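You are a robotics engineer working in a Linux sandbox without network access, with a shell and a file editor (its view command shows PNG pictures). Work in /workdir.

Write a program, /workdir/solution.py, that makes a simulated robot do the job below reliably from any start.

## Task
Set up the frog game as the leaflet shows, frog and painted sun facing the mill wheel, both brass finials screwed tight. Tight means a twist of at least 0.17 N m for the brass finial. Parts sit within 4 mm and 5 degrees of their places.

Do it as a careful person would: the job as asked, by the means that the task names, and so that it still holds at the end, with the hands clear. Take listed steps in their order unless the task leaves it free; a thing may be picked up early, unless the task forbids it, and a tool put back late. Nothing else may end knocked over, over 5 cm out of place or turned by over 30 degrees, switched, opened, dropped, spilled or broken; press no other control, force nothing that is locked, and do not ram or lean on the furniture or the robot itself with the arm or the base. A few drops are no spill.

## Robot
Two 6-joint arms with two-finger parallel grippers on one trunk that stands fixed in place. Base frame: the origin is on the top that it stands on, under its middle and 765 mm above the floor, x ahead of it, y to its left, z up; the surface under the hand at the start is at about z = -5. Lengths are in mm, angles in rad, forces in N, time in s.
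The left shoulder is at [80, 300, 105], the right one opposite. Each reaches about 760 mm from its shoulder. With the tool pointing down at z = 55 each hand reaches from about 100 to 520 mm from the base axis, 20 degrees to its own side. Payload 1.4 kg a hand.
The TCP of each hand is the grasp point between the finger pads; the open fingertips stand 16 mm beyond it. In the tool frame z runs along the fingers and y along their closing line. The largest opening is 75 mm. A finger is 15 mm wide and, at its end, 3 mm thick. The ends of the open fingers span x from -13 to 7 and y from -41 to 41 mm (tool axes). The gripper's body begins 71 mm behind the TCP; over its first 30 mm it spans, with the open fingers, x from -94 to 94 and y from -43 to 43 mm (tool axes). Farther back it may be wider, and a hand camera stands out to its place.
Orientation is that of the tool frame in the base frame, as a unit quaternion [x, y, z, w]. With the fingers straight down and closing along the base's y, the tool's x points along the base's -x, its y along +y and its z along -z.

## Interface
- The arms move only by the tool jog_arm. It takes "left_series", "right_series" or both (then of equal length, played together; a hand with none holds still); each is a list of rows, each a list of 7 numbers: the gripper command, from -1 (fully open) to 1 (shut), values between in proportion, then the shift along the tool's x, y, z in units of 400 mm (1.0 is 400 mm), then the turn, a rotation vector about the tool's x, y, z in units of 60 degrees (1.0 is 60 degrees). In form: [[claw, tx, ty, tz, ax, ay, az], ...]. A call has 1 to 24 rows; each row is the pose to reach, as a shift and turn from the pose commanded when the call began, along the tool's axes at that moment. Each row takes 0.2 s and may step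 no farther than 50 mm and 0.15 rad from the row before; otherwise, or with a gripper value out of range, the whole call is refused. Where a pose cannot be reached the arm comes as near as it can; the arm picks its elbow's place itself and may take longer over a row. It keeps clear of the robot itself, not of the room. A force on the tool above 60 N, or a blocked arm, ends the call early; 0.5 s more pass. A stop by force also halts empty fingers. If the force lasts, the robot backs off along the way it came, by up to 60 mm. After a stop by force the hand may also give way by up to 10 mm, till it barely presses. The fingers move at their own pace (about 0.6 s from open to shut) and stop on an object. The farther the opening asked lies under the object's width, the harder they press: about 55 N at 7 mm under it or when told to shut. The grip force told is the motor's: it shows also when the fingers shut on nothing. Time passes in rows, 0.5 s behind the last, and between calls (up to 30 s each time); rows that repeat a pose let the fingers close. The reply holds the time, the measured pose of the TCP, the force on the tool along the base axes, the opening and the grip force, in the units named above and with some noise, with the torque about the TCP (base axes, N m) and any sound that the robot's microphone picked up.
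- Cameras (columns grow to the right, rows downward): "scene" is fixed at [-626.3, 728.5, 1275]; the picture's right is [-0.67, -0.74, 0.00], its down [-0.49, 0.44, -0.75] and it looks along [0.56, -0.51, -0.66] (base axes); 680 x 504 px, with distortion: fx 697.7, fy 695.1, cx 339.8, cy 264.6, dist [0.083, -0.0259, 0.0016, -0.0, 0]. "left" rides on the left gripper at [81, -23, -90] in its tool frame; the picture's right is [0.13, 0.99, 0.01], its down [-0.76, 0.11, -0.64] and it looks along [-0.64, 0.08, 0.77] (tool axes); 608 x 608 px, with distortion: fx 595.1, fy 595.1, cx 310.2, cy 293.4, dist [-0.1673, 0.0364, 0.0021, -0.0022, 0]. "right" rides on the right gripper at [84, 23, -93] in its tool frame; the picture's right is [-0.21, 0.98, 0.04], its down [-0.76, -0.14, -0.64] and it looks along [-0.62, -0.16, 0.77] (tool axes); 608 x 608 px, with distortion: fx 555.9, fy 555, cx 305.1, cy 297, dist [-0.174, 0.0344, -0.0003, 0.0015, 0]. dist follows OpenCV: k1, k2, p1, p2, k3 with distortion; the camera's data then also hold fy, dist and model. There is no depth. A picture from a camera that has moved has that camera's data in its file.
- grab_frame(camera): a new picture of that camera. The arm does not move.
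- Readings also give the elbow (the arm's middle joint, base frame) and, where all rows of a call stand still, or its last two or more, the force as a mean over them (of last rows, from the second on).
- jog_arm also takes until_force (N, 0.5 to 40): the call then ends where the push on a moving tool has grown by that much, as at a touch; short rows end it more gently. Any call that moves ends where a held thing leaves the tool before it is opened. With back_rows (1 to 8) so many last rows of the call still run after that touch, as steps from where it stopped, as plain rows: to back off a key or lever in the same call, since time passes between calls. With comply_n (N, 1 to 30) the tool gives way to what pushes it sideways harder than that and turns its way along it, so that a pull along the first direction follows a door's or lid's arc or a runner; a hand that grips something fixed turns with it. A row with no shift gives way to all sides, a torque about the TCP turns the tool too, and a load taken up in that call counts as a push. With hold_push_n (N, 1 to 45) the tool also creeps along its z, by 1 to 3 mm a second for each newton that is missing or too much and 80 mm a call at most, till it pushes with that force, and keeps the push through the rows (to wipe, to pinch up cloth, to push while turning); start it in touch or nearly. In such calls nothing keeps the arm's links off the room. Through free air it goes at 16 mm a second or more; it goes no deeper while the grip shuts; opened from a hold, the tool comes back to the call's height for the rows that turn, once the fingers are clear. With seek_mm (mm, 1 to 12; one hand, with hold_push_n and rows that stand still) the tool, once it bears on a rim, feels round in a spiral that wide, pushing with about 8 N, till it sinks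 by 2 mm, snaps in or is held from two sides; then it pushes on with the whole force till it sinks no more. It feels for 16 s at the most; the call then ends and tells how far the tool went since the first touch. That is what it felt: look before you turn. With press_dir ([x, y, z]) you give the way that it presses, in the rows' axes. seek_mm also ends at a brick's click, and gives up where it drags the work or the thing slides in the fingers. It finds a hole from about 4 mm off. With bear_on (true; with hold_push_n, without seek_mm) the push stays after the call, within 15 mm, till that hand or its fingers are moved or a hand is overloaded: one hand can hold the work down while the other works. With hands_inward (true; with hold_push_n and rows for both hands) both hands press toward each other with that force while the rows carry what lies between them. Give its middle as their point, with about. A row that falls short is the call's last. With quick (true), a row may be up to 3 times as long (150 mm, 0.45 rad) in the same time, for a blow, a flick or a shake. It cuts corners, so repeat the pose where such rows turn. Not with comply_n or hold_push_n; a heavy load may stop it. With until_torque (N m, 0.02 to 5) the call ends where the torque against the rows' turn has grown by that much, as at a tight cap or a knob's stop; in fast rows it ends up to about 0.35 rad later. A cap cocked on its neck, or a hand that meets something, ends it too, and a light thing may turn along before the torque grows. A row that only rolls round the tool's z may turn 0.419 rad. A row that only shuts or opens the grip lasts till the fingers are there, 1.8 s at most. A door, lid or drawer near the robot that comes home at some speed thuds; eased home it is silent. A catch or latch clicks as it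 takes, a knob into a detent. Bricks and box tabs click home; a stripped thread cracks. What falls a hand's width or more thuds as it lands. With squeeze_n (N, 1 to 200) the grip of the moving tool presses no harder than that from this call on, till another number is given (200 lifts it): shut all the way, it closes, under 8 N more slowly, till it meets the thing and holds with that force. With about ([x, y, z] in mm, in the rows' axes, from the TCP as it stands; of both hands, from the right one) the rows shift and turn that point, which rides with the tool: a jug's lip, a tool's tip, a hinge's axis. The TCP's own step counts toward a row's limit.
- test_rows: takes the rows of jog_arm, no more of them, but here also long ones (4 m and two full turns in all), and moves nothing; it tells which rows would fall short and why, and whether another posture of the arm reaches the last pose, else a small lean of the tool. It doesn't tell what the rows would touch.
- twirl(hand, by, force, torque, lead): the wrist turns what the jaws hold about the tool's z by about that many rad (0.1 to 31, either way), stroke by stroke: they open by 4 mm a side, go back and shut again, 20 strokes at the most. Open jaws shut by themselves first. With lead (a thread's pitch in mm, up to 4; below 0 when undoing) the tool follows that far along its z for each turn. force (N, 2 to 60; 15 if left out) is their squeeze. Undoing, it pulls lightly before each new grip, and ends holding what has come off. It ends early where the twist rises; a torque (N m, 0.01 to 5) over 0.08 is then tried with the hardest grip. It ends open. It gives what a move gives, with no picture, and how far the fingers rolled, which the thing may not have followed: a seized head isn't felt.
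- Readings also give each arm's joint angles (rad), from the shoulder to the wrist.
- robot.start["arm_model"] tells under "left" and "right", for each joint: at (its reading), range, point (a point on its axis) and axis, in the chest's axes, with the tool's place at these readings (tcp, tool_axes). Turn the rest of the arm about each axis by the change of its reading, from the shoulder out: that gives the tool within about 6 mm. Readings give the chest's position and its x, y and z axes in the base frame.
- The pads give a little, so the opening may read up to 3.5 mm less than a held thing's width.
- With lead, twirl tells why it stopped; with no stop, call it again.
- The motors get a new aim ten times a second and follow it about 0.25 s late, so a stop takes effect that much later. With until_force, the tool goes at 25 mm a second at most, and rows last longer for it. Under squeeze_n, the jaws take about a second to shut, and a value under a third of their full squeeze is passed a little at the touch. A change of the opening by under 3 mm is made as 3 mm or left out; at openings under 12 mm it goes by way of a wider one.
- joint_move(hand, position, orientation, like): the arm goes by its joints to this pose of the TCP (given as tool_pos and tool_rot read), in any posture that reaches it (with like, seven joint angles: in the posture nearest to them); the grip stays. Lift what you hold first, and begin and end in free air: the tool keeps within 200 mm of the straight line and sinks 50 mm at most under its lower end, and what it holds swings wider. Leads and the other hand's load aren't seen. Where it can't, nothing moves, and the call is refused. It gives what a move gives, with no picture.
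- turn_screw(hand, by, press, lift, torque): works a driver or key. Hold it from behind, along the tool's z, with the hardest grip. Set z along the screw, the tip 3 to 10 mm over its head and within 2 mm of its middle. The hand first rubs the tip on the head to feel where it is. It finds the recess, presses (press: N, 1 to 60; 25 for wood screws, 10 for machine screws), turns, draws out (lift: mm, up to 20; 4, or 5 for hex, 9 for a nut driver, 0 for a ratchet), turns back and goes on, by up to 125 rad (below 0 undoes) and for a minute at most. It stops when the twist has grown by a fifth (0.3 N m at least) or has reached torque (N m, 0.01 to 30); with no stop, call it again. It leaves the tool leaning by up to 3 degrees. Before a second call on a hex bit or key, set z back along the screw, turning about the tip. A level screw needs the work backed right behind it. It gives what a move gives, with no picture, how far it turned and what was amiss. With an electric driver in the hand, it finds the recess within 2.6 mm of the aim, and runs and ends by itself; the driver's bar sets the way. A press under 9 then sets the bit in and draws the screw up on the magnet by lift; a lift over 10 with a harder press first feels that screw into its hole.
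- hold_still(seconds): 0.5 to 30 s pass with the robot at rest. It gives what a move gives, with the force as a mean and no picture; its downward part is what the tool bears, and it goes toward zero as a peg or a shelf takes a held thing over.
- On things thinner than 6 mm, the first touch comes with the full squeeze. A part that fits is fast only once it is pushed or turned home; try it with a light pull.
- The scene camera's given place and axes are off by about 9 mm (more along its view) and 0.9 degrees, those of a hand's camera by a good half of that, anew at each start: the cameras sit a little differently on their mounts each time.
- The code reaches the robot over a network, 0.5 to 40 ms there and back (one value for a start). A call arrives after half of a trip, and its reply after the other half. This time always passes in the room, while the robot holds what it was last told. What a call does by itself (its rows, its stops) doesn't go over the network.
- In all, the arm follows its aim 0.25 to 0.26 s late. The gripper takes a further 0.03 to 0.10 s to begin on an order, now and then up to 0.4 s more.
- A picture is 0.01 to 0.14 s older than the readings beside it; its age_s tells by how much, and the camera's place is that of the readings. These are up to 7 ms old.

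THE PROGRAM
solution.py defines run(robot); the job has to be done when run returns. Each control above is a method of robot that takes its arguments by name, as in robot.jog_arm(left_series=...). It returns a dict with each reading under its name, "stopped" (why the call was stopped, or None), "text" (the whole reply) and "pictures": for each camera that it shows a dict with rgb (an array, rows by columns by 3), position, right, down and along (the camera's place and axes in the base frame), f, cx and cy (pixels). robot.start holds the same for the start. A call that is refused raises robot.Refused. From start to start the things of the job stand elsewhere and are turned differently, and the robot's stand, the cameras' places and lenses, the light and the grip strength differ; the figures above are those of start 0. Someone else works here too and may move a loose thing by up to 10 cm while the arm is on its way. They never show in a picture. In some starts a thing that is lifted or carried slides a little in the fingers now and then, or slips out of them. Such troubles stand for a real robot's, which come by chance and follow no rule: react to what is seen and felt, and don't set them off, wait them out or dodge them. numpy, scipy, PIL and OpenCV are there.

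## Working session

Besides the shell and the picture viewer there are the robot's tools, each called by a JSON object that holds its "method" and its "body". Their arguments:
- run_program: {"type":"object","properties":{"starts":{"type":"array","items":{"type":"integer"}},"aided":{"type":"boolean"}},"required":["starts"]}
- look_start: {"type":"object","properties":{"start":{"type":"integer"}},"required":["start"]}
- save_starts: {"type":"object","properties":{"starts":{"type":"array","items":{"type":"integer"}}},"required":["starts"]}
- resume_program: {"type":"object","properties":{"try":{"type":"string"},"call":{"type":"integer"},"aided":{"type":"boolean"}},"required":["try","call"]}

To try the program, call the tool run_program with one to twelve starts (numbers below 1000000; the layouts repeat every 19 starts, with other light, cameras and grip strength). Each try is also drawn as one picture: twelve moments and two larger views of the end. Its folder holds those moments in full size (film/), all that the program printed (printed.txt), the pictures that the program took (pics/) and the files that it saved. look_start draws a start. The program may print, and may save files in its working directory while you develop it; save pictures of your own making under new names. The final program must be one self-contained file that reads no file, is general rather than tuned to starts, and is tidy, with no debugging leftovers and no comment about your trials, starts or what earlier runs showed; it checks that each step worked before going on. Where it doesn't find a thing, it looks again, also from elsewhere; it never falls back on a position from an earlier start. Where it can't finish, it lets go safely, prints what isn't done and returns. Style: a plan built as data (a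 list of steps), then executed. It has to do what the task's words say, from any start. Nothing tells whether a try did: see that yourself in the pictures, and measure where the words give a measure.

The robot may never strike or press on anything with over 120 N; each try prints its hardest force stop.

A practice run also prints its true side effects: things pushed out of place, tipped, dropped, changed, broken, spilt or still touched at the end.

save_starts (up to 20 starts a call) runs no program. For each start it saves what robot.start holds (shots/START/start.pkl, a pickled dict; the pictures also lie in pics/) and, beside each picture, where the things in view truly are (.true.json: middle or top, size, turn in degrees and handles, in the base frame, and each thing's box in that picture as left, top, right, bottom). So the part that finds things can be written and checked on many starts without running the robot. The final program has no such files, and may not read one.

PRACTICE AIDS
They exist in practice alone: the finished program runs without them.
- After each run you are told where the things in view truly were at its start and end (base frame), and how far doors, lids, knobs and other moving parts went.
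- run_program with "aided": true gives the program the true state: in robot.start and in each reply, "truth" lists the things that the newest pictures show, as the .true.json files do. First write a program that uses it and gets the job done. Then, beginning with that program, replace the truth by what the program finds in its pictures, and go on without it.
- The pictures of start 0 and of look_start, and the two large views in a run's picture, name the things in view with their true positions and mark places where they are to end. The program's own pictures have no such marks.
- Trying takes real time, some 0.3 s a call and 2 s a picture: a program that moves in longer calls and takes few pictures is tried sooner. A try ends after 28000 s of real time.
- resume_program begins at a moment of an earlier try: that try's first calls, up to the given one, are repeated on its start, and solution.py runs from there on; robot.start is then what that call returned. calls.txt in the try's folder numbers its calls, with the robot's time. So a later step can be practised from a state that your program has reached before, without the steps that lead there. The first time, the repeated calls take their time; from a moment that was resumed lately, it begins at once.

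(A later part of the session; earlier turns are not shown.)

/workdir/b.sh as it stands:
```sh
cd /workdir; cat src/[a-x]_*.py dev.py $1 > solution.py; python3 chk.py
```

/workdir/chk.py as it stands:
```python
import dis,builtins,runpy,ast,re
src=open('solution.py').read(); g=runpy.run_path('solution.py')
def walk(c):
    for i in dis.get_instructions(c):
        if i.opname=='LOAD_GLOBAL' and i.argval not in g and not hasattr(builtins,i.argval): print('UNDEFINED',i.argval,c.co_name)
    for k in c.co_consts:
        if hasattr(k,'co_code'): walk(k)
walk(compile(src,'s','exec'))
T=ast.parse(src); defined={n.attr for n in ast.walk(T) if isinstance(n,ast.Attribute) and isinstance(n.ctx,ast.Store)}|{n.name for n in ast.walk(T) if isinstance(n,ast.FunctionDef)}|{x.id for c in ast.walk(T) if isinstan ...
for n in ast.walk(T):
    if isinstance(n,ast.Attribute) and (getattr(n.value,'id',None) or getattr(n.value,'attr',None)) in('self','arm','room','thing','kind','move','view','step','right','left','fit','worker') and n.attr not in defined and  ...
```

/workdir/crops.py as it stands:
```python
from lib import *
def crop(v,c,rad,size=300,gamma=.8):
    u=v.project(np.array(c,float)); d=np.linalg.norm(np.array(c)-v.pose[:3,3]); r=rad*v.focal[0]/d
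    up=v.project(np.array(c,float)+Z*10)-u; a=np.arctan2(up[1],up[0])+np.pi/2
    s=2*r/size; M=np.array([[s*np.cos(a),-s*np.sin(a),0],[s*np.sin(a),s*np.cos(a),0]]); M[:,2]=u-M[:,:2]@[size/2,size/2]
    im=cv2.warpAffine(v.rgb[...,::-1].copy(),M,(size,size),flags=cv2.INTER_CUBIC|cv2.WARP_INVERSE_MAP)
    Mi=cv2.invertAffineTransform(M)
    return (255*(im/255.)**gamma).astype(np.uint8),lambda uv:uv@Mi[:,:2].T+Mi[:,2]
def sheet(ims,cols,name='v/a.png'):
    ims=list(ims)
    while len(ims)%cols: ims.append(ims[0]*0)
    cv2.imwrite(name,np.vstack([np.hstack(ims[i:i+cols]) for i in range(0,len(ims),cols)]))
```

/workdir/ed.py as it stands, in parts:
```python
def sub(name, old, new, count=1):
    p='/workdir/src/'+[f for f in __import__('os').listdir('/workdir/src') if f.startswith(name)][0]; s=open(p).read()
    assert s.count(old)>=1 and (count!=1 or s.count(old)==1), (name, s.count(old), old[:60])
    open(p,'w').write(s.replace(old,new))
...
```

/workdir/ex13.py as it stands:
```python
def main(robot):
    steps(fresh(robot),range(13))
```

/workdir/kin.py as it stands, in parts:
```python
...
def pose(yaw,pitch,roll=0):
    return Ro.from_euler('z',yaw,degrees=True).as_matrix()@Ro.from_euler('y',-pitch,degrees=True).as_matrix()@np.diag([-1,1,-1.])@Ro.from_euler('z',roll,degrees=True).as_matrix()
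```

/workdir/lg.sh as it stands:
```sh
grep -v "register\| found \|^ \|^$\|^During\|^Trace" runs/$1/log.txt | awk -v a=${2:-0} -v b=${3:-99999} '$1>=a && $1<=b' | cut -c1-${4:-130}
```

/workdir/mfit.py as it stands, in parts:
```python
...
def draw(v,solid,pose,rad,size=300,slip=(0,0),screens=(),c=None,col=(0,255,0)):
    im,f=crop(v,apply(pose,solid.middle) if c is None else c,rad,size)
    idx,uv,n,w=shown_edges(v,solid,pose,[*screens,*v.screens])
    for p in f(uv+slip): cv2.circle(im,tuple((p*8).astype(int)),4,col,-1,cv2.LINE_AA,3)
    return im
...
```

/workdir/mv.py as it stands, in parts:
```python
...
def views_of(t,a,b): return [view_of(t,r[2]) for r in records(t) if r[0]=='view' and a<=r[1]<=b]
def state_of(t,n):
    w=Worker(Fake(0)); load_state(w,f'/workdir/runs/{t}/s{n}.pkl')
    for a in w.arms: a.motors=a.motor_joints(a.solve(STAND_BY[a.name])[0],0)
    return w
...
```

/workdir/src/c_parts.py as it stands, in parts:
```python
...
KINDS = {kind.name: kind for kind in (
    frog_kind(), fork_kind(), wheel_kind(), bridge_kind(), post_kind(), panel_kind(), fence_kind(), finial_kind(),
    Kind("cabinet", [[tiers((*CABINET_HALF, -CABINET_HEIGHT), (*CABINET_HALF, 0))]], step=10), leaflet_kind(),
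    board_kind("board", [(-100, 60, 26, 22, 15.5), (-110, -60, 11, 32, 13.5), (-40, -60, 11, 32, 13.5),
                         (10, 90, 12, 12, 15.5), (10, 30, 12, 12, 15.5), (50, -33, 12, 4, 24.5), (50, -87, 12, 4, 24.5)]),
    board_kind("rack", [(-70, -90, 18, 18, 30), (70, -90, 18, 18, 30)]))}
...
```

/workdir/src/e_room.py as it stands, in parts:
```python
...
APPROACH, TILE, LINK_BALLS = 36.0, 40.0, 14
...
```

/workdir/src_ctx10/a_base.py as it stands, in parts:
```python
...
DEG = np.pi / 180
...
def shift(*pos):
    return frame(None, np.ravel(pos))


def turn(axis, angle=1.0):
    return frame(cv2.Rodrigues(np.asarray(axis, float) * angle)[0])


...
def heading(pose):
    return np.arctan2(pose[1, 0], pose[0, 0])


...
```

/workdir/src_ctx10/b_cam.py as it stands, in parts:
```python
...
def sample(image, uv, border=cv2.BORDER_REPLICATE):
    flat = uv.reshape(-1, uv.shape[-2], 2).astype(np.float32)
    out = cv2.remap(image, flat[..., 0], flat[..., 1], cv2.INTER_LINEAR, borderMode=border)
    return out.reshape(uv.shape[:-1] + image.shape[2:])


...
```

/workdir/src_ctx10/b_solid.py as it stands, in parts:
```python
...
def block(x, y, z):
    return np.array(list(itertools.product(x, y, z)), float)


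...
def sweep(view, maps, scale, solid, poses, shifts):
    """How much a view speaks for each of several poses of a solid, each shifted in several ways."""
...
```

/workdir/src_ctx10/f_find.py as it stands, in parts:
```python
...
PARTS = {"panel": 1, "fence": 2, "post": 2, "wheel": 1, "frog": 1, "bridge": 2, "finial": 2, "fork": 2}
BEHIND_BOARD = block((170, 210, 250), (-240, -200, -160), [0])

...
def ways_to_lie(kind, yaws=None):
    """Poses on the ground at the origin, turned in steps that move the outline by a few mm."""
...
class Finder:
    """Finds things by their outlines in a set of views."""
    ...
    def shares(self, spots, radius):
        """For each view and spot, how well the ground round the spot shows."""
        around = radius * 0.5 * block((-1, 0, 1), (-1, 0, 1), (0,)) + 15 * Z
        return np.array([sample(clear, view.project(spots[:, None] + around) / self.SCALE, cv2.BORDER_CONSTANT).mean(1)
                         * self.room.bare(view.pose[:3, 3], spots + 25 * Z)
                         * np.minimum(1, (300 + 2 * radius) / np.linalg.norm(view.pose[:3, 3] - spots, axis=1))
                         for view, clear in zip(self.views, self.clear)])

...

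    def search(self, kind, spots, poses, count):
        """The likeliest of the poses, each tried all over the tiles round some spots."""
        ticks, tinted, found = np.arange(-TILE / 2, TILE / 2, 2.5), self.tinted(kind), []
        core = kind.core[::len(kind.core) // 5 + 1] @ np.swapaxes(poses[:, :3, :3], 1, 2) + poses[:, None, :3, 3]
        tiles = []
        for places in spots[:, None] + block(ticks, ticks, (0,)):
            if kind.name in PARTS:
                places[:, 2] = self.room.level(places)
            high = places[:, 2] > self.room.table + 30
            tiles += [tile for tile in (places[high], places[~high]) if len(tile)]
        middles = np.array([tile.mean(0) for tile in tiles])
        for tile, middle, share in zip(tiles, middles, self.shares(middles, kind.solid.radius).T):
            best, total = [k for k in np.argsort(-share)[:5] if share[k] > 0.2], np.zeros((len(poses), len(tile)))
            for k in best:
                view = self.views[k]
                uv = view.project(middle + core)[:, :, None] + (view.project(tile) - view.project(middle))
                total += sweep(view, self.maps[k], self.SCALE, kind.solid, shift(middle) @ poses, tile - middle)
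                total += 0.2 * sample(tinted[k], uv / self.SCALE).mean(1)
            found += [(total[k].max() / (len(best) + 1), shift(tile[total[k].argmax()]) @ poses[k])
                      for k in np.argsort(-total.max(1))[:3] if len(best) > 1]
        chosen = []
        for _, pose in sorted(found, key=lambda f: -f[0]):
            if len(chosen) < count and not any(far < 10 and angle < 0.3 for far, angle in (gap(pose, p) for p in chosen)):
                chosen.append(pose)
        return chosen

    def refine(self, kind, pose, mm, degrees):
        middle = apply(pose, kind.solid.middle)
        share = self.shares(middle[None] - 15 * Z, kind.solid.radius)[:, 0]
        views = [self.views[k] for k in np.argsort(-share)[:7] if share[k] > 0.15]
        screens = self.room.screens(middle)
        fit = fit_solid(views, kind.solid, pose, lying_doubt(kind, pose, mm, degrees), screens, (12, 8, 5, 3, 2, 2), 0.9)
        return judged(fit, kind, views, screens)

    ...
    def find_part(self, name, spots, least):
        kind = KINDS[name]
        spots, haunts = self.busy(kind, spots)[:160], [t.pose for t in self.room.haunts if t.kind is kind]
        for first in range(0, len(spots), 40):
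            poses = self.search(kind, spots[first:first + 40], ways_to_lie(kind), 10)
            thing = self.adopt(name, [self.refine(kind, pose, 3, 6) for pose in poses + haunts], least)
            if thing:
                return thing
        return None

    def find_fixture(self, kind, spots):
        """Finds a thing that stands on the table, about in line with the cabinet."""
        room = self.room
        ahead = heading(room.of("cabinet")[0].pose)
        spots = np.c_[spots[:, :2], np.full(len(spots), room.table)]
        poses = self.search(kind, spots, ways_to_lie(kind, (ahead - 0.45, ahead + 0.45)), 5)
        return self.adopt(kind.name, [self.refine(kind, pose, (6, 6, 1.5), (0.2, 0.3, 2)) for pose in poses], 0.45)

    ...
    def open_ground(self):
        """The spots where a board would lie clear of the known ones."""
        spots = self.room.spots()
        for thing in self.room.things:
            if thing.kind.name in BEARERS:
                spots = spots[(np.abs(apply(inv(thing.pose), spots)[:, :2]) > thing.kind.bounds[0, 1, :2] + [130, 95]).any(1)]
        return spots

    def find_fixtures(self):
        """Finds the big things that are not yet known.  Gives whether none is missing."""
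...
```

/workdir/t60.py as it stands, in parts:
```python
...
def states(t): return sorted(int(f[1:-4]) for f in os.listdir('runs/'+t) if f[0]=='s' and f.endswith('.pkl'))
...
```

```bash
cd /workdir && cat mfit.py | head -50; cat tru.py; python3 tru.py 053_start93 board frog 0 520 | head -20; python3 mv.py 053_start93 300 v60-107
```

```text
from crops import *
def draw(v,solid,pose,rad,size=300,slip=(0,0),screens=(),c=None,col=(0,255,0)):
    im,f=crop(v,apply(pose,solid.middle) if c is None else c,rad,size)
    idx,uv,n,w=shown_edges(v,solid,pose,[*screens,*v.screens])
    for p in f(uv+slip): cv2.circle(im,tuple((p*8).astype(int)),4,col,-1,cv2.LINE_AA,3)
    return im
def bundle(build,p0,sig,groups,reaches=(10,8,6,4,3,3,2,2,2),wobble=.6,step=1.5,verbose=True):
    """groups: list of dict(views,pose,doubt,screens). fits shape params + poses + slips"""
    names=list(p0); p=np.array([p0[k] for k in names],float); pz=p.copy(); sg=np.array([sig.get(k,sig['*']) for k in names]); P=len(p)
    B=lambda p:build(type('P',(),dict(zip(names,p))))
    for g in groups: g['free']=np.zeros(6); g['slips']=np.zeros((len(g['views']),2)); g['p0']=g['pose']
    N=P+sum(6+2*len(g['views']) for g in groups)
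    for reach in reaches:
        S=Solid(B(p),step); dC=np.stack([(np.vstack(B(p+e*sg*1e-3))-S.corners)/1e-3 for e in np.eye(P)],-1)
        rows=[]; o=P; now=[(p-pz)/sg]
        offsets=np.arange(-np.ceil(reach/.7)-1,np.ceil(reach/.7)+1.1)*.7
        for g in groups:
            placed=g['pose']=g['p0']@twist(g['doubt']@g['free']); now+=[g['free'],g['slips'].ravel()]; g['px']=[]
            for k,v in enumerate(g['views']):
                sc=wobble*v.focal[0]/np.linalg.norm(v.pose[:3,3]-placed[:3,3]); g['px'].append(sc*g['slips'][k])
                idx,uv,n,w=shown_edges(v,S,placed,[*g.get('screens',()),*v.screens])
                if len(idx)<4: continue
                st=edge_profiles(v,uv+sc*g['slips'][k],n,offsets)
                f,h,_=peak(st,offsets,np.exp(-.9*(offsets/reach)**2)/np.sqrt(st+.02))
                seen=inv(v.pose)@placed
                gr=pose_jacobian(v,apply(seen,S.points[idx]),n)[:,:3]@seen[:3,:3]
                J=np.zeros((len(idx),N)); e=S.edges[idx]; u=e[:,2,None,None]
                J[:,:P]=np.einsum('ni,nip->np',gr,(1-u)*dC[e[:,0].astype(int)]+u*dC[e[:,1].astype(int)])
                J[:,o:o+6]=np.c_[gr,np.cross(S.points[idx],gr)]@g['doubt']; J[:,o+6+2*k:o+8+2*k]=sc*n
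                rows.append((J,f,w,np.clip((h-v.grain)/(2*v.grain),0,1)))
            o+=6+2*len(g['views'])
        J,f,w,t=(np.concatenate(r) for r in zip(*rows)); now=np.concatenate(now); d=np.zeros(N)
        for _ in range(4):
            pull=w*t/(1+(3*(J@d-f)/reach)**2)/reach
            info=(J.T*pull)@J+np.eye(N); d=np.linalg.solve(info,(J.T*pull)@f-now)
        p=p+d[:P]*sg; o=P
        for g in groups:
            g['free']=g['free']+d[o:o+6]; n=2*len(g['views']); g['slips']=g['slips']+d[o+6:o+6+n].reshape(-1,2); o+=6+n
    sd=np.sqrt(np.diag(np.linalg.inv(info)))[:P]*sg
    if verbose: print('score %.2f'%((w*t*np.exp(-.5*((J@d-f)/.9)**2)).sum()/w.sum()),', '.join('%s=%.2f(%.2f)'%a for a in zip(names,p,sd)))
    return dict(zip(names,p.round(2).tolist())),Solid(B(p),step)
def show(S,groups,rad,size=300): return [draw(v,S,g['pose'],rad,size,px,g.get('screens',())) for g in groups for v,px in zip(g['views'],g['px'])]
def D(*a): return np.diag(np.array(a,float)*[1,1,1,DEG,DEG,DEG])
def fingers(w):
    f=np.array([(x,w/2+y*t,z) for x,z,t in((7,15,3),(-13,15,3),(-55,-35,16),(-94,-52,30),(7,-52,30),(7,-25,12)) for y in(0,1)],float)
    return mirrored(f,Y)+[block((-94,7),(-68,68),(-85,-56))]
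from mv import *
t=sys.argv[1]; last={}
a,b=(int(sys.argv[3]),int(sys.argv[4])) if len(sys.argv)>3 else (0,1e9)
for r in records(t):
    if r[0]=='truth' and a<=r[1]<=b:
        for x in r[2]:
            if any(k in x['name'] for k in sys.argv[2].split(',')):
                c=np.array(x['centre']); L=last.setdefault(x['name'],[])
                if all(np.linalg.norm(c-p)>1.5 for p in L[-4:]): L.append(c); print(r[1],x['name'],c,x['yaw'],x['tilt'])Traceback (most recent call last):
  File "/workdir/tru.py", line 3, in <module>
    a,b=(int(sys.argv[3]),int(sys.argv[4])) if len(sys.argv)>3 else (0,1e9)
         ~~~^^^^^^^^^^^^^
ValueError: invalid literal for int() with base 10: 'frog'
```

View /workdir/v/a.png

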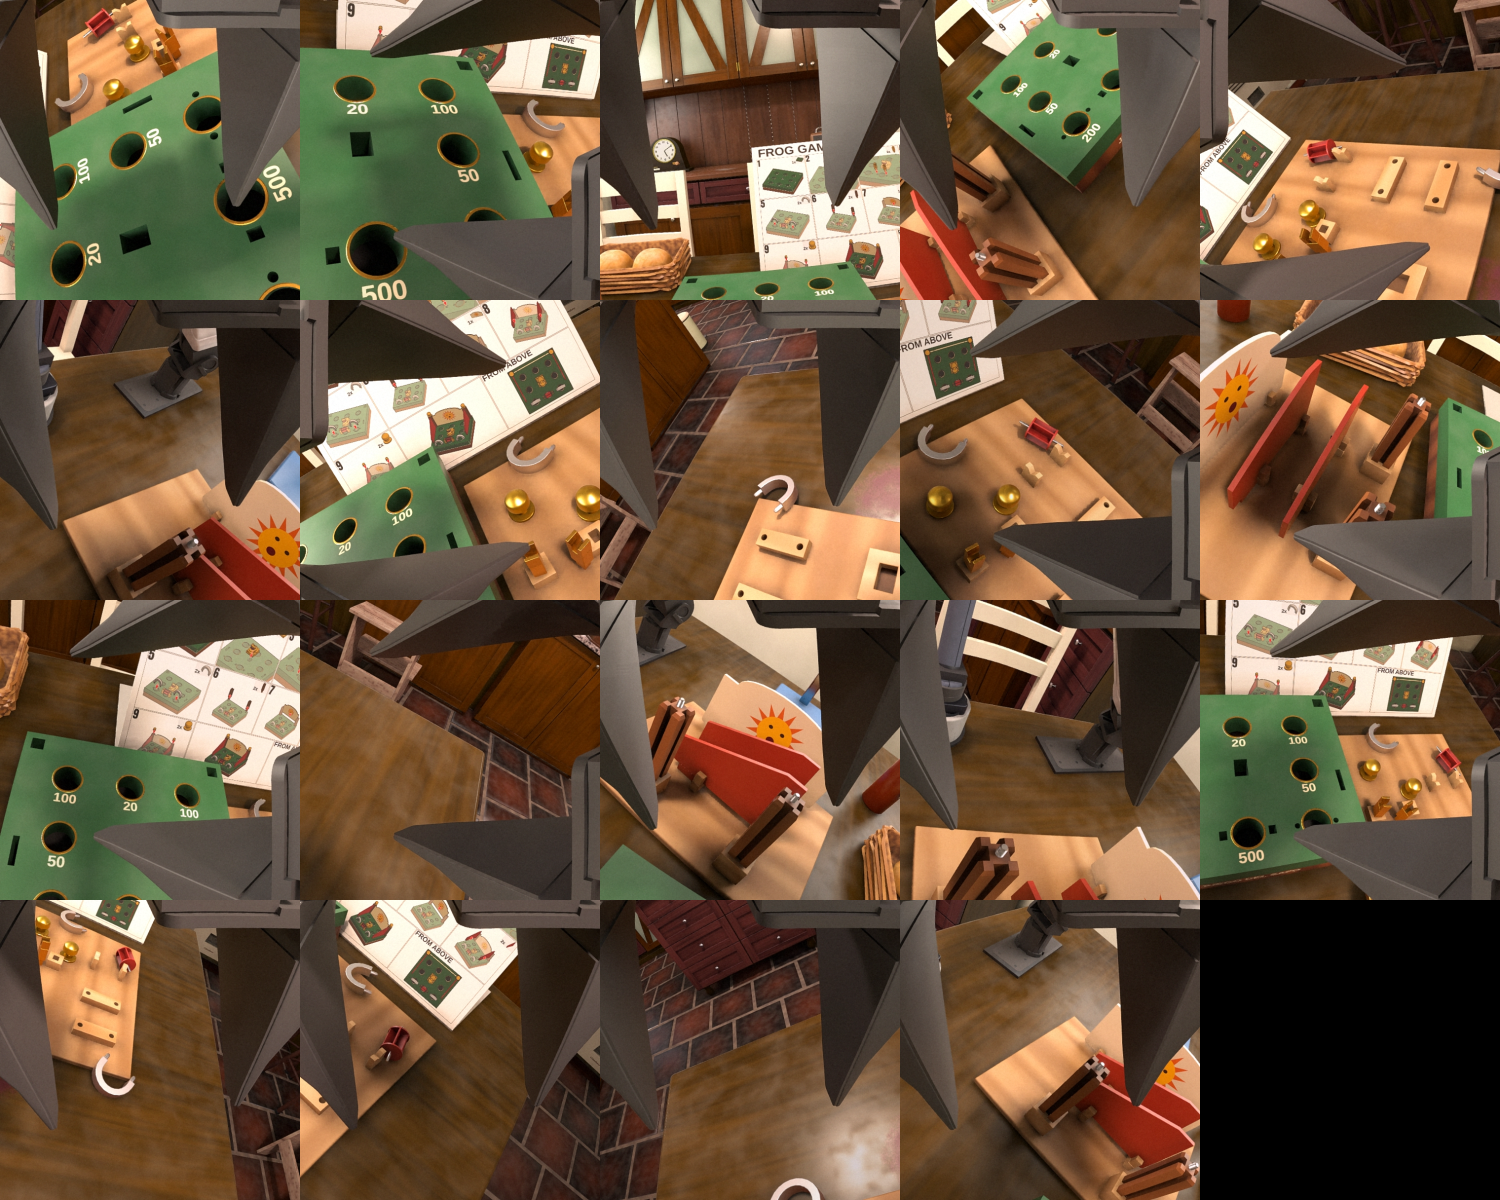

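```bash
cd /workdir && python3 tru.py 053_start93 board,frog,tray,rack 0 2400 | head -30
```

```text
7 frog game cabinet [ 427. -287.   26.] -93.0 0
7 brass frog [ 225. -431.   37.] 175.0 0
10 fence board [363.  41.  14.] -102.0 0
10 frog board [ 334. -556.   11.] -94.0 0
114 frog game leaflet [ 648. -496.  127.] -94.0 0
527 brass frog [ 423. -286.   99.] -93.0 1
539 brass frog [ 424. -287.   95.] -93.0 1
552 brass frog [ 424. -287.   76.] -93.0 0
778 frog game cabinet [ 431. -287.   26.] -92.0 0
778 brass frog [ 428. -287.   76.] -92.0 0
1132 frog game cabinet [ 433. -286.   26.] -93.0 0
1132 brass frog [ 430. -286.   76.] -93.0 0
1295 fence board [365.  40.  14.] -99.0 0
1487 frog game cabinet [ 435. -287.   26.] -92.0 0
1487 brass frog [ 432. -286.   76.] -92.0 0
```

```bash
cd /workdir && cat > t77.py <<'E'
from mv import *
t='053_start93'
w=state_of(t,261); room=w.room; room.things=room.things[:1]
V=views_of(t,66,107); print(len(V))
F=Finder(room,V); kind=KINDS['board']; ahead=heading(w.cabinet.pose); print(w.cabinet.pose[:3,3],ahead/DEG,room.table)
spots=F.open_ground(); spots=np.c_[spots[:,:2],np.full(len(spots),room.table)]
poses=F.search(kind,spots,ways_to_lie(kind,(ahead-.45,ahead+.45)),12)
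for p in poses:
    f=F.refine(kind,p,(6,6,1.5),(.2,.3,2)); print(p[:3,3].round(0),round(heading(p)/DEG),'->',f.pose[:3,3].round(0),round(heading(f.pose)/DEG),round(f.weight,2),round(f.score,2),int(f.shown))
E
python3 t77.py; sh lg.sh 053_start93 700 812 150 | grep -v "^[0-9]* *locate"
```

```text
17
[ 431.79 -283.69   56.08] -2.6903805922047854 -5.917554691827547
[498.  13.   2.] -13 -> [498.  16.   3.] -13 0.23 0.23 5194
[488.  18.   2.] -11 -> [488.  18.   3.] -12 0.26 0.26 5192
[  65. -700.    2.] -5 -> [  65. -697.   10.] -4 0.27 0.28 5867
[451.  23.   2.] -13 -> [449.  26.   3.] -12 0.26 0.26 5800
[330.  51.   2.] -11 -> [332.  54.   2.] -12 0.25 0.25 6654
[  48. -710.    2.] -3 -> [  46. -712.   -3.] -3 0.26 0.26 5603
[ 584. -554.    2.] -7 -> [ 584. -556.    2.] -7 0.21 0.21 7794
[401.  36.   2.] -16 -> [402.  36.   2.] -14 0.19 0.2 6067
[  61. -712.    2.] -3 -> [  57. -709.    1.] -4 0.27 0.27 5644
[433.  32.   2.] -13 -> [432.  30.   5.] -12 0.23 0.23 5879
[466. 135.   2.] -11 -> [465. 135.   3.] -11 0.23 0.23 5396
[461.  25.   2.] -11 -> [460.  25.   2.] -12 0.27 0.27 5829
701   hover [0.1 0.6 0.1] [0.1 0.0 -0.0]
704   hover [-0.1 0.6 -0.5] [-0.0 0.0 -0.0]
708   hover [0.3 -0.2 -0.4] [0.1 0.2 -0.1]
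712   dip [0.0 -0.1 -4.9]
714   lowered 1 [0.7 -0.1 0.2] [0.2 -0.6 -0.1]
719  sits wheel rl 0.68 410 True [0.8 0.3 -0.1] [0.1 0.2 -0.1]
719 ## step 4 bridge
729  examine bridge 0.79 832.65 (0.91 0.00) 1.74
729  move 1 3.63 1.20 the right bridge
733  take bridge 58 0.82 302.32 [1.1 -0.6 0.1]
735   shut 58.60 [0.4 0.7 -1.8]
736   lift 0 [-0.2 1.2 -1.3]
737   weight 0.47 58.20
737 ## held
746   cabinet (3.43 0.00) (1.10 0.00) [9.1 6.0]
747 AGAIN the bridge has slid in the fingers
756   cabinet (1.39 0.00) (3.00 0.01) [6.0 6.0]
766   hover [0.1 0.3 -0.0] [-0.0 -0.3 -0.1]
770   dip [0.1 -0.1 -5.5]
774   lowered 3 [2.2 0.2 0.4] [0.4 -1.2 -0.1]
779  sits bridge l 0.59 96 True [1.7 1.5 -1.8] [0.8 0.0 -2.8]
779 ## step 5 bridge
790  examine bridge 0.70 785.61 (0.44 0.01) 2.24
790  move None 4.65 0 the left bridge
793  take bridge 11 0.76 241.53 [0.1 -0.1 -0.4]
795   shut 11.80 [0.8 0.1 -1.7]
796   lift 0 [-0.5 0.1 -4.0]
797   weight 0.52 11.80
800   set down [9.3 -14.2 20.8]
810  examine bridge 0.29 796.24 (11.21 0.13) 2.97
810 LOST the bridge is not where it was
```

```bash
cd /workdir && grep -n "def sweep" -A22 src/b_solid.py; grep -n "def edge_maps" -A22 src/b_cam.py; grep -n "CABINET_HALF =\|CABINET_HALF,.*=" src/*.py; cat >> t77.py <<'E'
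p=shift(339,-553,2)@turn(Z,-4*DEG); f=F.refine(kind,p,(6,6,1.5),(.2,.3,2)); print(f.pose[:3,3],heading(f.pose)/DEG,f.weight,f.shown)
d=np.linalg.norm(spots[:,:2]-p[:2,3],axis=1); print(np.sort(d)[:4]); sh=F.shares(spots[[d.argmin()]],kind.solid.radius)[:,0]; print(sh)
sheet([draw(V[k],kind.solid,f.pose,230,370) for k in np.argsort(-sh)[:8]],4)
E
python3 t77.py | tail -3
```

```text
186:def sweep(view, maps, scale, solid, poses, shifts):
187-    """How much a view speaks for each of several poses of a solid, each shifted in several ways."""
188-    seen = inv(view.pose) @ poses
189-    sides = np.rint(8 * unit(inv(seen)[:, :3, 3] - solid.middle)).astype(int)
190-    index = np.array([solid.sketch(tuple(side)) for side in sides.tolist()])
191-    turned = np.swapaxes(seen[:, :3, :3], 1, 2)
192-    local = solid.points[index] @ turned + seen[:, None, :3, 3]
193-    middle = local.mean((0, 1))
194-    moves = view.pixels(middle + shifts @ view.pose[:3, :3]) - view.pixels(middle)
195-    return match(maps, view.pixels(local) / scale, np.cross(local, solid.along[index] @ turned), moves / scale)
196-
197-
198-def find_solid(views, solid, poses, span, doubt, screens=(), wobble=0.15):
199-    """Like fit_solid, for a solid that may lie as far as `span` mm off any of several poses, along each axis."""
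200-    poses, scale = np.reshape(poses, (-1, 4, 4)), int(span / 4) + 1
201-    shifts = block(*[np.linspace(-span, span, 2 * min(int(2 * span), 8) + 1)] * 3)
202-    total = -0.02 * (shifts ** 2).sum(1) / span ** 2 + np.zeros((len(poses), 1))
203-    for view in views:
204-        total += sweep(view, view.edge_maps(scale, view.open_map()), scale, solid, poses, shifts)
205-    starts = [shift(shifts[total[k].argmax()]) @ poses[k] for k in np.argsort(-total.max(1))[:4]]
206-    reaches = (4 * scale, 3 * scale, 3, 2, 2)
207-    return max((fit_solid(views, solid, start, doubt, screens, reaches, wobble) for start in starts), key=lambda f: f.weight)
51:    def edge_maps(self, scale, clear=1.0):
52-        """For each of several directions, how much an edge across it speaks for an outline there.
53-
54-        The maps count in hundredths, have one cell for `scale` pixels, and a border of MAP_BORDER cells.
55-        """
56-        du, dv = (cv2.Sobel(self.tones, cv2.CV_32F, *order, scale=1 / 8) for order in ((1, 0), (0, 1)))
57-        uu, uv, vv = (cv2.transform(product, np.ones((1, 3))) for product in (du * du, du * dv, dv * dv))
58-        slopes = [np.sqrt(np.abs(c * c * uu + 2 * c * s * uv + s * s * vv))
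59-                  for c, s in np.float32([(np.cos(a), np.sin(a)) for a in np.arange(SLANTS) * np.pi / SLANTS])]
60-        maps = []
61-        for across, along in zip(slopes, slopes[SLANTS // 2:] + slopes[:SLANTS // 2]):
62-            crest = across / (cv2.dilate(across, np.ones((3, 3))) + 1e-6)
63-            edge = np.clip((across - 1.5 * along - self.grain) / (2.5 * self.grain), 0, 1) * crest * crest
64-            edge = cv2.GaussianBlur(cv2.dilate(edge, np.ones((scale | 1,) * 2)), (0, 0), 0.6 * scale)
65-            maps.append(edge[::scale, ::scale])
66-        chance = 0.1 + 0.8 * cv2.GaussianBlur(np.mean(maps, 0), (0, 0), 4)
67-        maps = (maps - chance) * np.broadcast_to(np.float32(clear), uu.shape)[::scale, ::scale]
68-        return np.pad(np.rint(100 * maps).astype(np.int8), [(0, 0), (MAP_BORDER,) * 2, (MAP_BORDER,) * 2])
69-
70-    def pixels(self, local):
71-        """Pixels of points given in the camera's frame."""
72-        depth = np.maximum(local[..., 2], 1e-3)
73-        x, y = local[..., 0] / depth, local[..., 1] / depth
src/b_cam.py:147:CABINET_HALF = (127.0, 142.0)
src/c_parts.py:200:    Kind("cabinet", [[tiers((*CABINET_HALF, -CABINET_HEIGHT), (*CABINET_HALF, 0))]], step=10), leaflet_kind(),
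[ 338.67 -552.26    1.47] -3.641808025770939 0.8084681770620548 5449.5594937292435
[24.02 24.09 33.28 33.34]
[0.   0.   0.67 0.   0.22 0.22 0.44 0.   0.   0.   0.   0.   0.33 0.56 0.11 0.   0.  ]
```

```bash
cd /workdir && cat ed.py; rm -rf src_ctx11; cp -r src src_ctx11; python3 - <<'E'
from ed import *
sub('f','''    def search(self, kind, spots, poses, count):
        """The likeliest of the poses, each tried all over the tiles round some spots."""
        ticks, tinted, found = np.arange(-TILE / 2, TILE / 2, 2.5), self.tinted(kind), []''','''    def search(self, kind, spots, size, poses):
        """The ten likeliest of the poses, each tried all over tiles of some size round the spots."""
        ticks, tinted, found = np.arange(-size / 2, size / 2, 2.5), self.tinted(kind), []''')
sub('f','if len(chosen) < count and','if len(chosen) < 10 and')
sub('f','spots[first:first + 40], ways_to_lie(kind), 10)','spots[first:first + 40], TILE, ways_to_lie(kind))')
sub('f','self.search(kind, spots, ways_to_lie(kind, (ahead - 0.45, ahead + 0.45)), 5)','self.search(kind, spots, TILE / 2, ways_to_lie(kind, (ahead - 0.45, ahead + 0.45)))')
sub('f','''        spots = self.room.spots()
        for thing''','''        spots = self.room.spots(step=TILE / 2)
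        for thing''')
sub('f','block((170, 210, 250), (-240, -200, -160), [0])','block(range(160, 261, 20), range(-250, -149, 20), [0])')
E
sh b.sh ex13.py; cat > t78.py <<'E'
from t60 import *
for t in sys.argv[1:]:
    w=state_of(t,states(t)[0]); room=w.room; room.things=room.things[:1]
    L=[l.split() for l in open(f'runs/{t}/log.txt')]; a=int([l for l in L if l[1:2]==['calibrated']][-1][0]); b=int([l for l in L if l[1:2]==['survey']][0][0])
    V=views_of(t,a+3,b); F=Finder(room,V); t0=time.time(); out=[]
    old=F.adopt
    def adopt(name,fits,least):
        if len(fits)>1: out.append('%s %s'%(name,' '.join('%d'%(100*f.weight) for f in fits)))
        return old(name,fits,least)
    F.adopt=adopt
    import solution; solution.LOG=open('/dev/null','w')
    print(t,len(V),F.find_fixtures(),'%.0fs'%(time.time()-t0),' | '.join(out))
E
python3 t78.py 053_start93 053_start90 053_start87 053_start92 053_start76 2>&1 | grep -v "^found"
```

```text
def sub(name, old, new, count=1):
    p='/workdir/src/'+[f for f in __import__('os').listdir('/workdir/src') if f.startswith(name)][0]; s=open(p).read()
    assert s.count(old)>=1 and (count!=1 or s.count(old)==1), (name, s.count(old), old[:60])
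    open(p,'w').write(s.replace(old,new))
def redef(name, start, new, end=None):
    """replace from the line starting with `start` up to the next def/class/comment-rule at the same or lesser indent"""
    import re,os
    p='/workdir/src/'+[f for f in os.listdir('/workdir/src') if f.startswith(name)][0]; s=open(p).read()
    assert s.count('\n'+start)==1,(name,start,s.count('\n'+start))
    i=s.index('\n'+start)+1; ind=len(start)-len(start.lstrip())
    m=re.compile(r'\n\n+ {0,%d}\S'%ind).search(s,i)
    j=m.start() if m else len(s.rstrip('\n'))
    open(p,'w').write(s[:i]+new.strip('\n')+s[j:])
ATTR? min 1339
ATTR? min 985
ATTR? clip 1340
053_start93 16 False 15s board 19 39 22 25 24 25 22 25 24 27 | rack 83 27 36 26 29 23 19 19 18 24 | leaflet 88 81 88 36 72 49 48 44 70 27
053_start90 14 True 10s board 82 38 40 42 33 35 33 29 37 27 | rack 74 36 24 37 18 20 25 15 19 15 | leaflet 88 78 70 58 79 70 57 40 48 48
053_start87 19 True 12s board 80 39 32 36 45 40 41 34 80 29 | rack 58 22 25 38 16 14 15 15 15 17 | leaflet 95 95 94 60 79 59 85 68 62 70
053_start92 17 True 12s board 78 39 40 35 40 34 26 26 35 22 | rack 71 30 23 41 26 23 20 19 22 20 | leaflet 89 87 89 43 45 45 31 68 21 84
053_start76 18 True 12s board 77 39 41 37 23 36 31 23 24 30 | rack 67 24 25 21 21 16 22 23 23 15 | leaflet 88 59 57 76 85 62 55 27 58 33
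```

```bash
cd /workdir && grep -n "^def match" -A16 src/b_*.py; grep -n "def sketch" -A10 src/b_solid.py; cat > t77.py <<'E'
from mv import *
t='053_start93'
w=state_of(t,261); room=w.room; room.things=room.things[:1]
V=views_of(t,66,107); F=Finder(room,V); kind=KINDS['board']
for p in (shift(338.7,-552.3,1.5)@turn(Z,-3.6*DEG),shift(338.7,-552.3,2.1)@turn(Z,-2.6*DEG),shift(498,13,2)@turn(Z,-13*DEG),shift(65,-700,2)@turn(Z,-5*DEG)):
    sh=F.shares(p[None,:3,3]*[1,1,0]+room.table*Z,kind.solid.radius)[:,0]
    sc=np.array([sweep(v,m,3,kind.solid,p[None],np.zeros((1,3)))[0,0] for v,m in zip(V,F.maps)])
    print(sh,'\n',sc)
E
python3 t77.py
```

```text
src/b_cam.py:109:def match(maps, uv, normal, moves):
src/b_cam.py-110-    """The mean of the edge maps under outlines, for each of several moves of them; all in the maps' cells."""
src/b_cam.py-111-    span = min(int(np.abs(moves).max()) + 1, MAP_BORDER // 2 - 1)
src/b_cam.py-112-    windows = np.lib.stride_tricks.sliding_window_view(maps, (2 * span + 1,) * 2, (1, 2))
src/b_cam.py-113-    corner = np.clip(np.rint(uv).astype(int) + MAP_BORDER - span, 0, np.array(windows.shape[2:0:-1]) - 1)
src/b_cam.py-114-    du, dv = np.rint(moves.T + span).astype(int).clip(0, 2 * span)
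src/b_cam.py-115-    return windows[slants(normal), corner[..., 1], corner[..., 0]].mean(-3, np.float32)[..., dv, du] / 100
src/b_cam.py-116-
src/b_cam.py-117-
src/b_cam.py-118-def pixel_normals(view, local, along, outward):
src/b_cam.py-119-    """Pixels of edge points, and the edges' normals in the picture, turned toward `outward`."""
src/b_cam.py-120-    uv = view.pixels(local)
src/b_cam.py-121-    step = view.pixels(local + 0.1 * along) - uv
src/b_cam.py-122-    normal = unit(np.c_[step[:, 1], -step[:, 0]])
src/b_cam.py-123-    side = ((view.pixels(local + 0.1 * outward) - uv) * normal).sum(1)
src/b_cam.py-124-    return uv, normal * np.where(side < 0, -1, 1)[:, None]
src/b_cam.py-125-
97:    def sketch(self, side):
98-        """A fixed number of edge points, spread evenly over the outline that shows from one side."""
99-        side = unit(np.array(side))
100-        shown, rim = self.outline(self.middle + (250 + 3 * self.radius) * side)
101-        total = np.cumsum(self.length[shown] * np.linalg.norm(np.cross(self.along[shown], side), axis=1) * (0.5 + rim))
102-        return shown[np.searchsorted(total, (np.arange(48) + 0.5) / 48 * total[-1])]
103-
104-
105-def edge_profiles(view, uv, normal, offsets):
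106-    """How sharply the colour changes across edge points, at offsets along their normals."""
107-    line = uv[:, None] + np.r_[offsets[0] - 0.7, offsets, offsets[-1] + 0.7][None, :, None] * normal[:, None]
[0.   0.   0.67 0.   0.33 0.22 0.56 0.   0.   0.   0.   0.   0.54 0.67 0.2  0.   0.  ] 
 [ 0.01 -0.    0.22  0.    0.1   0.17  0.17  0.    0.01  0.    0.    0.    0.11  0.2   0.14  0.02  0.  ]
[0.   0.   0.67 0.   0.33 0.22 0.56 0.   0.   0.   0.   0.   0.54 0.67 0.2  0.   0.  ] 
 [ 0.01 -0.    0.18  0.    0.06  0.1   0.15  0.    0.    0.    0.    0.    0.09  0.18  0.09  0.01  0.  ]
[0.22 0.58 0.   0.11 0.   0.   0.   0.89 0.   0.   0.78 0.   0.   0.   0.   0.   0.33] 
 [ 0.02  0.01  0.   -0.01  0.    0.    0.   -0.02 -0.01  0.    0.03  0.    0.    0.    0.    0.    0.09]
[0.   0.   0.16 0.   0.   0.78 0.   0.   0.   0.67 0.   0.   0.   0.67 0.   0.67 0.  ] 
 [ 0.    0.   -0.    0.    0.    0.04 -0.    0.    0.   -0.01  0.    0.    0.   -0.07 -0.   -0.07  0.  ]
```

```bash
cd /workdir && python3 - <<'E'
from ed import *
sub('f','total += 0.2 * sample(tinted[k]','total += 0.2 * kind.small * sample(tinted[k]')
E
sh b.sh ex13.py >/dev/null; python3 t78.py 053_start93 053_start90 053_start87 053_start92 053_start76 053_start80 053_start81 053_start85 053_start88 2>&1 | grep -v "^found"; sh lg.sh 053_start93 1085 1135 150 | grep -v "^[0-9]* *locate";  sh lg.sh 053_start93 1390 1490 150 | grep -v "^[0-9]* *locate"
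```

```text
053_start93 16 True 11s board 80 46 71 19 39 38 22 41 27 42 | rack 83 27 36 26 29 25 19 18 23 20 | leaflet 88 88 81 48 28 38 51 49 48 28
053_start90 14 True 9s board 82 38 40 42 35 33 33 27 29 36 | rack 74 36 37 20 22 24 20 20 25 18 | leaflet 88 78 70 57 41 58 48 79 70 42
053_start87 19 True 11s board 80 39 41 36 45 32 40 80 34 35 | rack 58 38 25 23 18 17 19 17 18 31 | leaflet 95 95 94 79 60 59 85 68 62 70
053_start92 17 True 11s board 78 39 40 40 35 35 34 33 29 33 | rack 71 30 41 23 26 32 25 22 23 28 | leaflet 89 91 87 77 47 68 59 51 47 82
053_start76 18 True 11s board 77 41 39 37 36 37 37 40 29 31 | rack 67 24 25 21 23 21 22 21 25 16 | leaflet 92 59 76 57 82 55 62 59 61 59
053_start80 14 True 9s board 80 37 39 33 38 32 32 40 28 34 | rack 80 35 31 32 33 26 18 14 28 18 | leaflet 83 83 76 48 41 46 39 47 29 31
053_start81 17 True 11s board 85 35 44 41 42 38 52 20 20 35 | rack 77 37 32 29 20 16 30 22 15 26 | leaflet 87 79 44 62 84 41 28 61 59 34
053_start85 18 True 10s board 80 36 38 30 30 27 35 78 35 33 | rack 79 57 56 26 20 33 17 15 22 29 | leaflet 78 82 78 53 70 62 61 60 59 51
053_start88 15 True 10s board 75 35 46 35 33 35 29 30 26 34 | rack 73 70 29 21 18 19 21 23 19 16 | leaflet 86 90 90 63 78 64 58 64 85 63
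1085 survey 9 1271 [43.0 0.0 0.0 0.0]
1092  examine bridge 0.76 821.24 (5.46 0.03) 4.90
1092  move 1 1.85 0 the left bridge
1098  take bridge 58 0.67 304.29 [-0.5 -0.7 -0.5]
1100   shut 57.00 [1.4 0.3 -0.7]
1101   lift 0 [-0.9 0.5 -0.7]
1102   weight 0.32 57.00
1102 ## held
1109   cabinet (4.67 0.01) (2.75 0.01) [6.0 6.0]
1118   hover [-0.2 -0.2 -0.1] [-0.1 0.4 -0.1]
1122   dip [0.9 -0.2 -2.2]
1123   shaken [1.3 0.0 -2.3]
1124   shaken [1.5 1.3 -3.9]
1128   lowered 1 [2.6 2.0 0.9] [0.1 -1.0 0.3]
1133  sits bridge l 0.60 136 True [-0.1 0.3 -0.4] [0.1 -0.0 -0.1]
1133 ## step 6 post
1392     mark right 0.79 113.73 [4.0 0.9 0.2]
1392   hover [-0.3 0.1 1.2] [-0.0 -0.2 0.0]
1396   dip [0.0 -0.0 -6.5]
1397   slide 6.00 [1.7 -1.0 1.9]
1398   slide 6.00 [2.2 -0.4 1.2]
1399   slide 6.00 [2.0 -1.2 2.0]
1400   slide 6.00 [1.5 0.2 3.1]
1406   cabinet (6.45 0.01) (7.61 0.00) [6.0 6.0]
1406 CABINET (6.96 0.00)
1406 AGAIN the cabinet has moved
1417   cabinet (2.46 0.00) (0.57 0.00) [8.3 6.0]
1418     mark right 0.64 75.09 [-0.5 -3.2 -0.7]
1428     mark right 0.38 41.36 [-0.4 -5.1 -0.2]
1428   hover [0.7 2.4 -0.8] [0.3 -0.2 0.3]
1433     mark right 0.41 41.30 [-0.1 -4.0 0.3]
1433   hover [-0.3 0.5 1.5] [0.0 -0.2 0.0]
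1438     mark right 0.44 43.05 [0.3 -4.4 0.9]
1438   hover [-0.6 -0.1 -1.2] [0.0 -0.1 0.2]
1442     mark right 0.42 41.28 [-0.4 -4.9 -0.3]
1442   hover [0.1 -0.3 0.6] [0.2 -0.0 0.0]
1446   dip [-0.2 -0.2 -6.6]
1447   slide 6.00 [1.1 1.2 -0.1]
1448   slide 6.00 [-0.1 0.7 0.6]
1449   slide 6.00 [-1.4 1.0 1.0]
1450   slide 6.00 [-3.0 1.0 -0.6]
1457   cabinet (1.00 0.01) (1.20 0.00) [6.0 6.0]
1468   hover [-4.3 1.6 -0.9] [0.5 1.2 0.1]
1473   hover [-4.3 0.9 -0.7] [0.3 1.2 -0.1]
1478   hover [-3.9 0.9 -0.6] [0.4 1.0 0.1]
1483   hover [-3.8 0.6 -0.7] [0.3 1.0 -0.1]
1488   hover [-3.7 0.2 -0.7] [0.1 0.7 -0.0]
```

```bash
cd /workdir && sh lg.sh 053_start87 285 340 150 | grep -v "^[0-9]* *locate"; python3 tru.py 053_start87 fork 280 340; python3 mv.py 053_start87 480 338
```

```text
288  sits frog rl 0.59 790 True [0.4 -0.0 1.1] [-0.5 -1.2 -0.3]
288 ## step 1 fork
299  examine fork 0.72 449.47 (1.34 0.01) 4.42
299  move 0 0.48 0 the right mill fork
302  take fork 12 0.85 121.39 [-0.5 0.5 -0.6]
304   shut 11.60 [1.0 -1.3 -1.0]
305   lift 0 [-1.8 0.3 -2.9]
306   weight 0.73 11.60
306 ## held
307 ! stopped in row 4 (right hand): the held thing left the tool; the commanded pose is now the []
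307 AGAIN the fork has slipped out of the fingers
307 LOST the fork has slipped out of the fingers
332 survey 8 1546 [44.0 0.0 0.0 0.0]
338  examine fork 0.74 452.37 (0.68 0.00) 0.82
338 TROUBLE the fork can't be gripped where it is
287 mill fork [ 360. -429.   25.] -88.0 0
287 mill fork [ 362. -511.   24.] -7.0 0
312 mill fork [ 341. -389.    4.] 91.0 106
```

View /workdir/v/a.png

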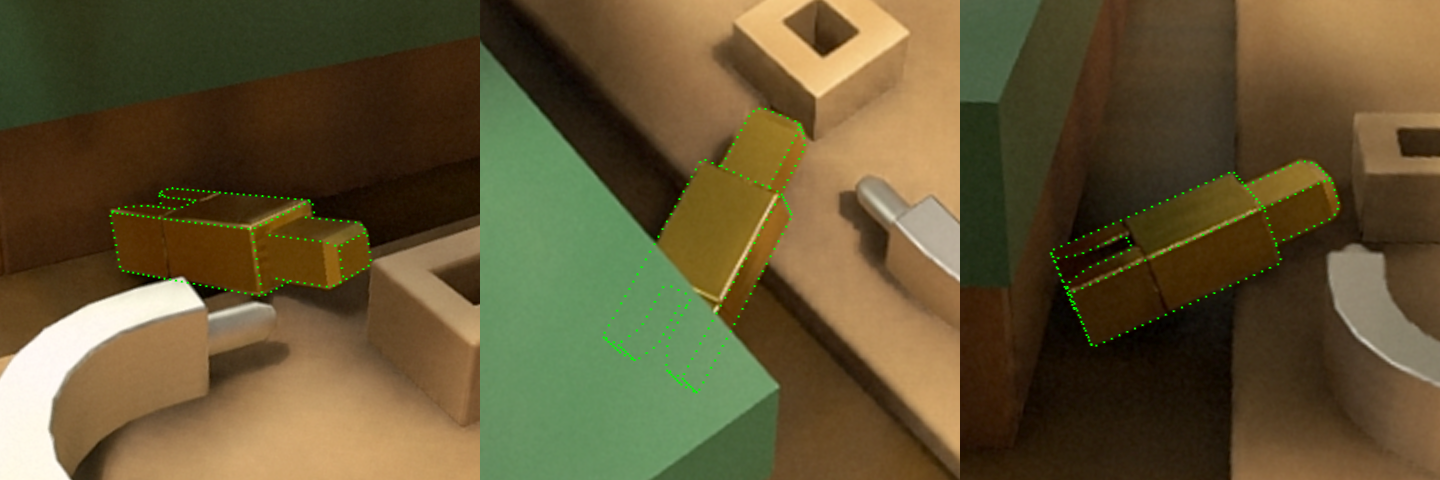

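```bash
cd /workdir && cat lib.py | head -70; cat t8.py par.sh; grep -h "slipped out" runs/0[345]*/log.txt | grep LOST | awk '{print $4}' | sort | uniq -c
```

```text
import glob
exec(''.join(open(f).read() for f in sorted(glob.glob('/workdir/src/[a-x]_*.py')))+open('/workdir/dev.py').read())
class Fake:
    def __init__(s,n): s.start=pickle.load(open(f'/workdir/shots/{n}/start.pkl','rb'))
def survey_of(s):
    w=Worker(Fake(s)); load_state(w,f'/workdir/sv/n{s}.pkl'); V,_=undump(f'/workdir/sv/{s}.pkl'); R=w.right
    for v in V: v.arm=R; v.pose=R.forward(R.true_joints(v.joints,v.lash))@R.mount; v.screens=[(gripper_solid(round(v.width)),v.pose@inv(R.mount),1.0)]
    T={}
    for n,L in pickle.load(open(f'/workdir/sv/t{s}.pkl','rb')):
        for t in L:
            k='rack' if t['name']=='fence board' else t['name'].split()[-1]
            if all(np.linalg.norm(np.subtract(x['centre'],t['centre']))>6 for x in T.setdefault(k,[])): T[k].append(t)
    c=T['cabinet'][0]; W=w.cabinet.pose@inv(shift(*c['centre'][:2],c['foot_top_z'][1])@turn(Z,(c['yaw']+90)*DEG))
    return w,V,T,W
def upright(v,size):
    up=(inv(v.pose)[:3,:3]@Z)[:2]; k=int(round(np.arctan2(up[0],-up[1])/(np.pi/2)))%4
    return cv2.resize(np.rot90(v.rgb[...,::-1],k).copy(),(size,size),interpolation=cv2.INTER_AREA)
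def room_of(s):
    w=Worker(Fake(s)); load_state(w,f'/workdir/sv/d{s}.pkl'); w.room.keep_out(w.cabinet.pose,BEHIND_CABINET)
    for a in w.arms: a.motors=a.motor_joints(a.solve(STAND_BY[a.name])[0],0)
    return w
from lib import *
for s in map(int,sys.argv[1:]):
    w=room_of(s); room=w.room; R=w.right; cab=w.cabinet.pose; out=[]; t0=time.time()
    for st in PLAN:
        name=st.part
        if not [t for t in room.of(name) if t.seat is None]: continue
        th=w.loose(name); K=th.kind; goals=np.array([cab@st.seat@t@g for g in st.way.goals for t in K.twins]); txt=name[:3]+'%d:'%np.linalg.norm(th.middle[:2]-R.base[:2]); hop=0
        try:
            for hop in range(6):
                m,aim,_=w.choose(st,th,[]); txt+="V"*(aim is not st)
                a=np.arccos(-(th.pose@m.grip)[2,2])/DEG; b=np.arccos(-(m.pose@m.grip)[2,2])/DEG
                txt+='[%d %.0f/%.0f %s%.1f]'%(m.width,a,b,'p%.1f '%m.pick.cost if m.pick.cost else '',m.cost); th.pose=m.pose
                if m.goal is not None and aim is st: break
            if name in('panel','fence'): txt+='x%.0f g%d'%(apply(m.grip,PAD*Z)[0],m.goal)
            if name=='finial': out.append('n%d'%len(w.strokes(apply(cab,st.seat[:3,3]+KNOB*Z))))
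        except Trouble as e: txt+='XX'+('pick' if 'where' in str(e) else 'goal')
        th.pose=cab@st.seat; th.seat=st.seat
        if "XX" in txt or "V" in txt or hop>1 or "p" in txt[4:]: out.append(txt)
    print(s,' '.join(out),'%.0fs'%(time.time()-t0))
import resource; print(resource.getrusage(resource.RUSAGE_SELF).ru_maxrss//1000)
export OMP_NUM_THREADS=1 OPENBLAS_NUM_THREADS=1; (python3 $1 0 1 2 3 4 5 6 7 8 9 >/tmp/o1 2>&1 & python3 $1 10 11 12 13 14 15 16 17 18 >/tmp/o2 2>&1; wait); cat /tmp/o1 /tmp/o2 | grep -v STATE
      4 bridge
      1 finial
      2 fork
      2 panel
      1 wheel
```

```bash
cd /workdir && for f in $(grep -l "LOST.*slipped out" runs/0[345]*/log.txt); do t=$(basename $(dirname $f)); n=$(grep "LOST.*slipped out" $f | head -1 | awk '{print $1}'); k=$(grep "LOST.*slipped out" $f | head -1 | awk '{print $4}'); echo "== $t $n $k: lifted at $(grep ' weight ' $f | awk -v n=$n '$1<=n{x=$1} END{print x}') $(grep "^$n !" $f | cut -c1-30)"; [ -f runs/$t/meta.pkl ] && python3 tru.py $t $k $((n-12)) $((n+40)) 2>/dev/null | tail -3; done
```

```text
== 043_start30 583 panel: lifted at 530 583 ! stopped in row 17 (right
572 sun panel [331. 147.  65.] 178.0 2
588 sun panel [331. 149.  65.] 176.0 2
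622 sun panel [330. 151.  65.] 176.0 2
== 043_start32 218 fork: lifted at 217 218 ! stopped in row 4 (right 
206 mill fork [ 370. -463.   27.] -88.0 0
206 mill fork [ 372. -523.   27.] -88.0 0
223 mill fork [ 401. -416.    0.] -97.0 90
== 043_start38 917 finial: lifted at 916 917 ! stopped in row 6 (right 
906 brass finial [ 513. -435.   20.] 106.0 0
906 brass finial [ 231. -364.   20.] 125.0 0
922 brass finial [ 235. -317.    8.] 6.0 92
== 047_start53 470 bridge: lifted at 469 470 ! stopped in row 5 (right 
458 arched bridge [ 370. -379.   66.] -86.0 0
458 arched bridge [ 534. -494.    9.] -106.0 90
475 arched bridge [ 565. -467.    3.] -87.0 73
== 050_start64 399 bridge: lifted at 398 399 ! stopped in row 15 (right
389 arched bridge [ 398. -494.   13.] -85.0 90
404 arched bridge [ 145. -580.    4.] -94.0 90
437 arched bridge [ 371. -273.   93.] 95.0 0
== 051_start90 419 wheel: lifted at 418 419 ! stopped in row 6 (right 
407 mill wheel [ 280. -620.   24.] -154.0 11
424 mill wheel [ 302. -558.   24.] -169.0 39
458 mill wheel [ 274. -335.  109.] 77.0 21
== 051_start92 428 bridge: lifted at 427 428 ! stopped in row 13 (right
416 arched bridge [ 199. -556.    3.] -165.0 94
416 arched bridge [ 365. -258.   65.] 94.0 0
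433 arched bridge [ 314. -589.    7.] -155.0 90
== 053_start87 307 fork: lifted at 306 307 ! stopped in row 4 (right 
295 mill fork [ 360. -429.   25.] -88.0 0
295 mill fork [ 362. -511.   24.] -7.0 0
312 mill fork [ 341. -389.    4.] 91.0 106
```

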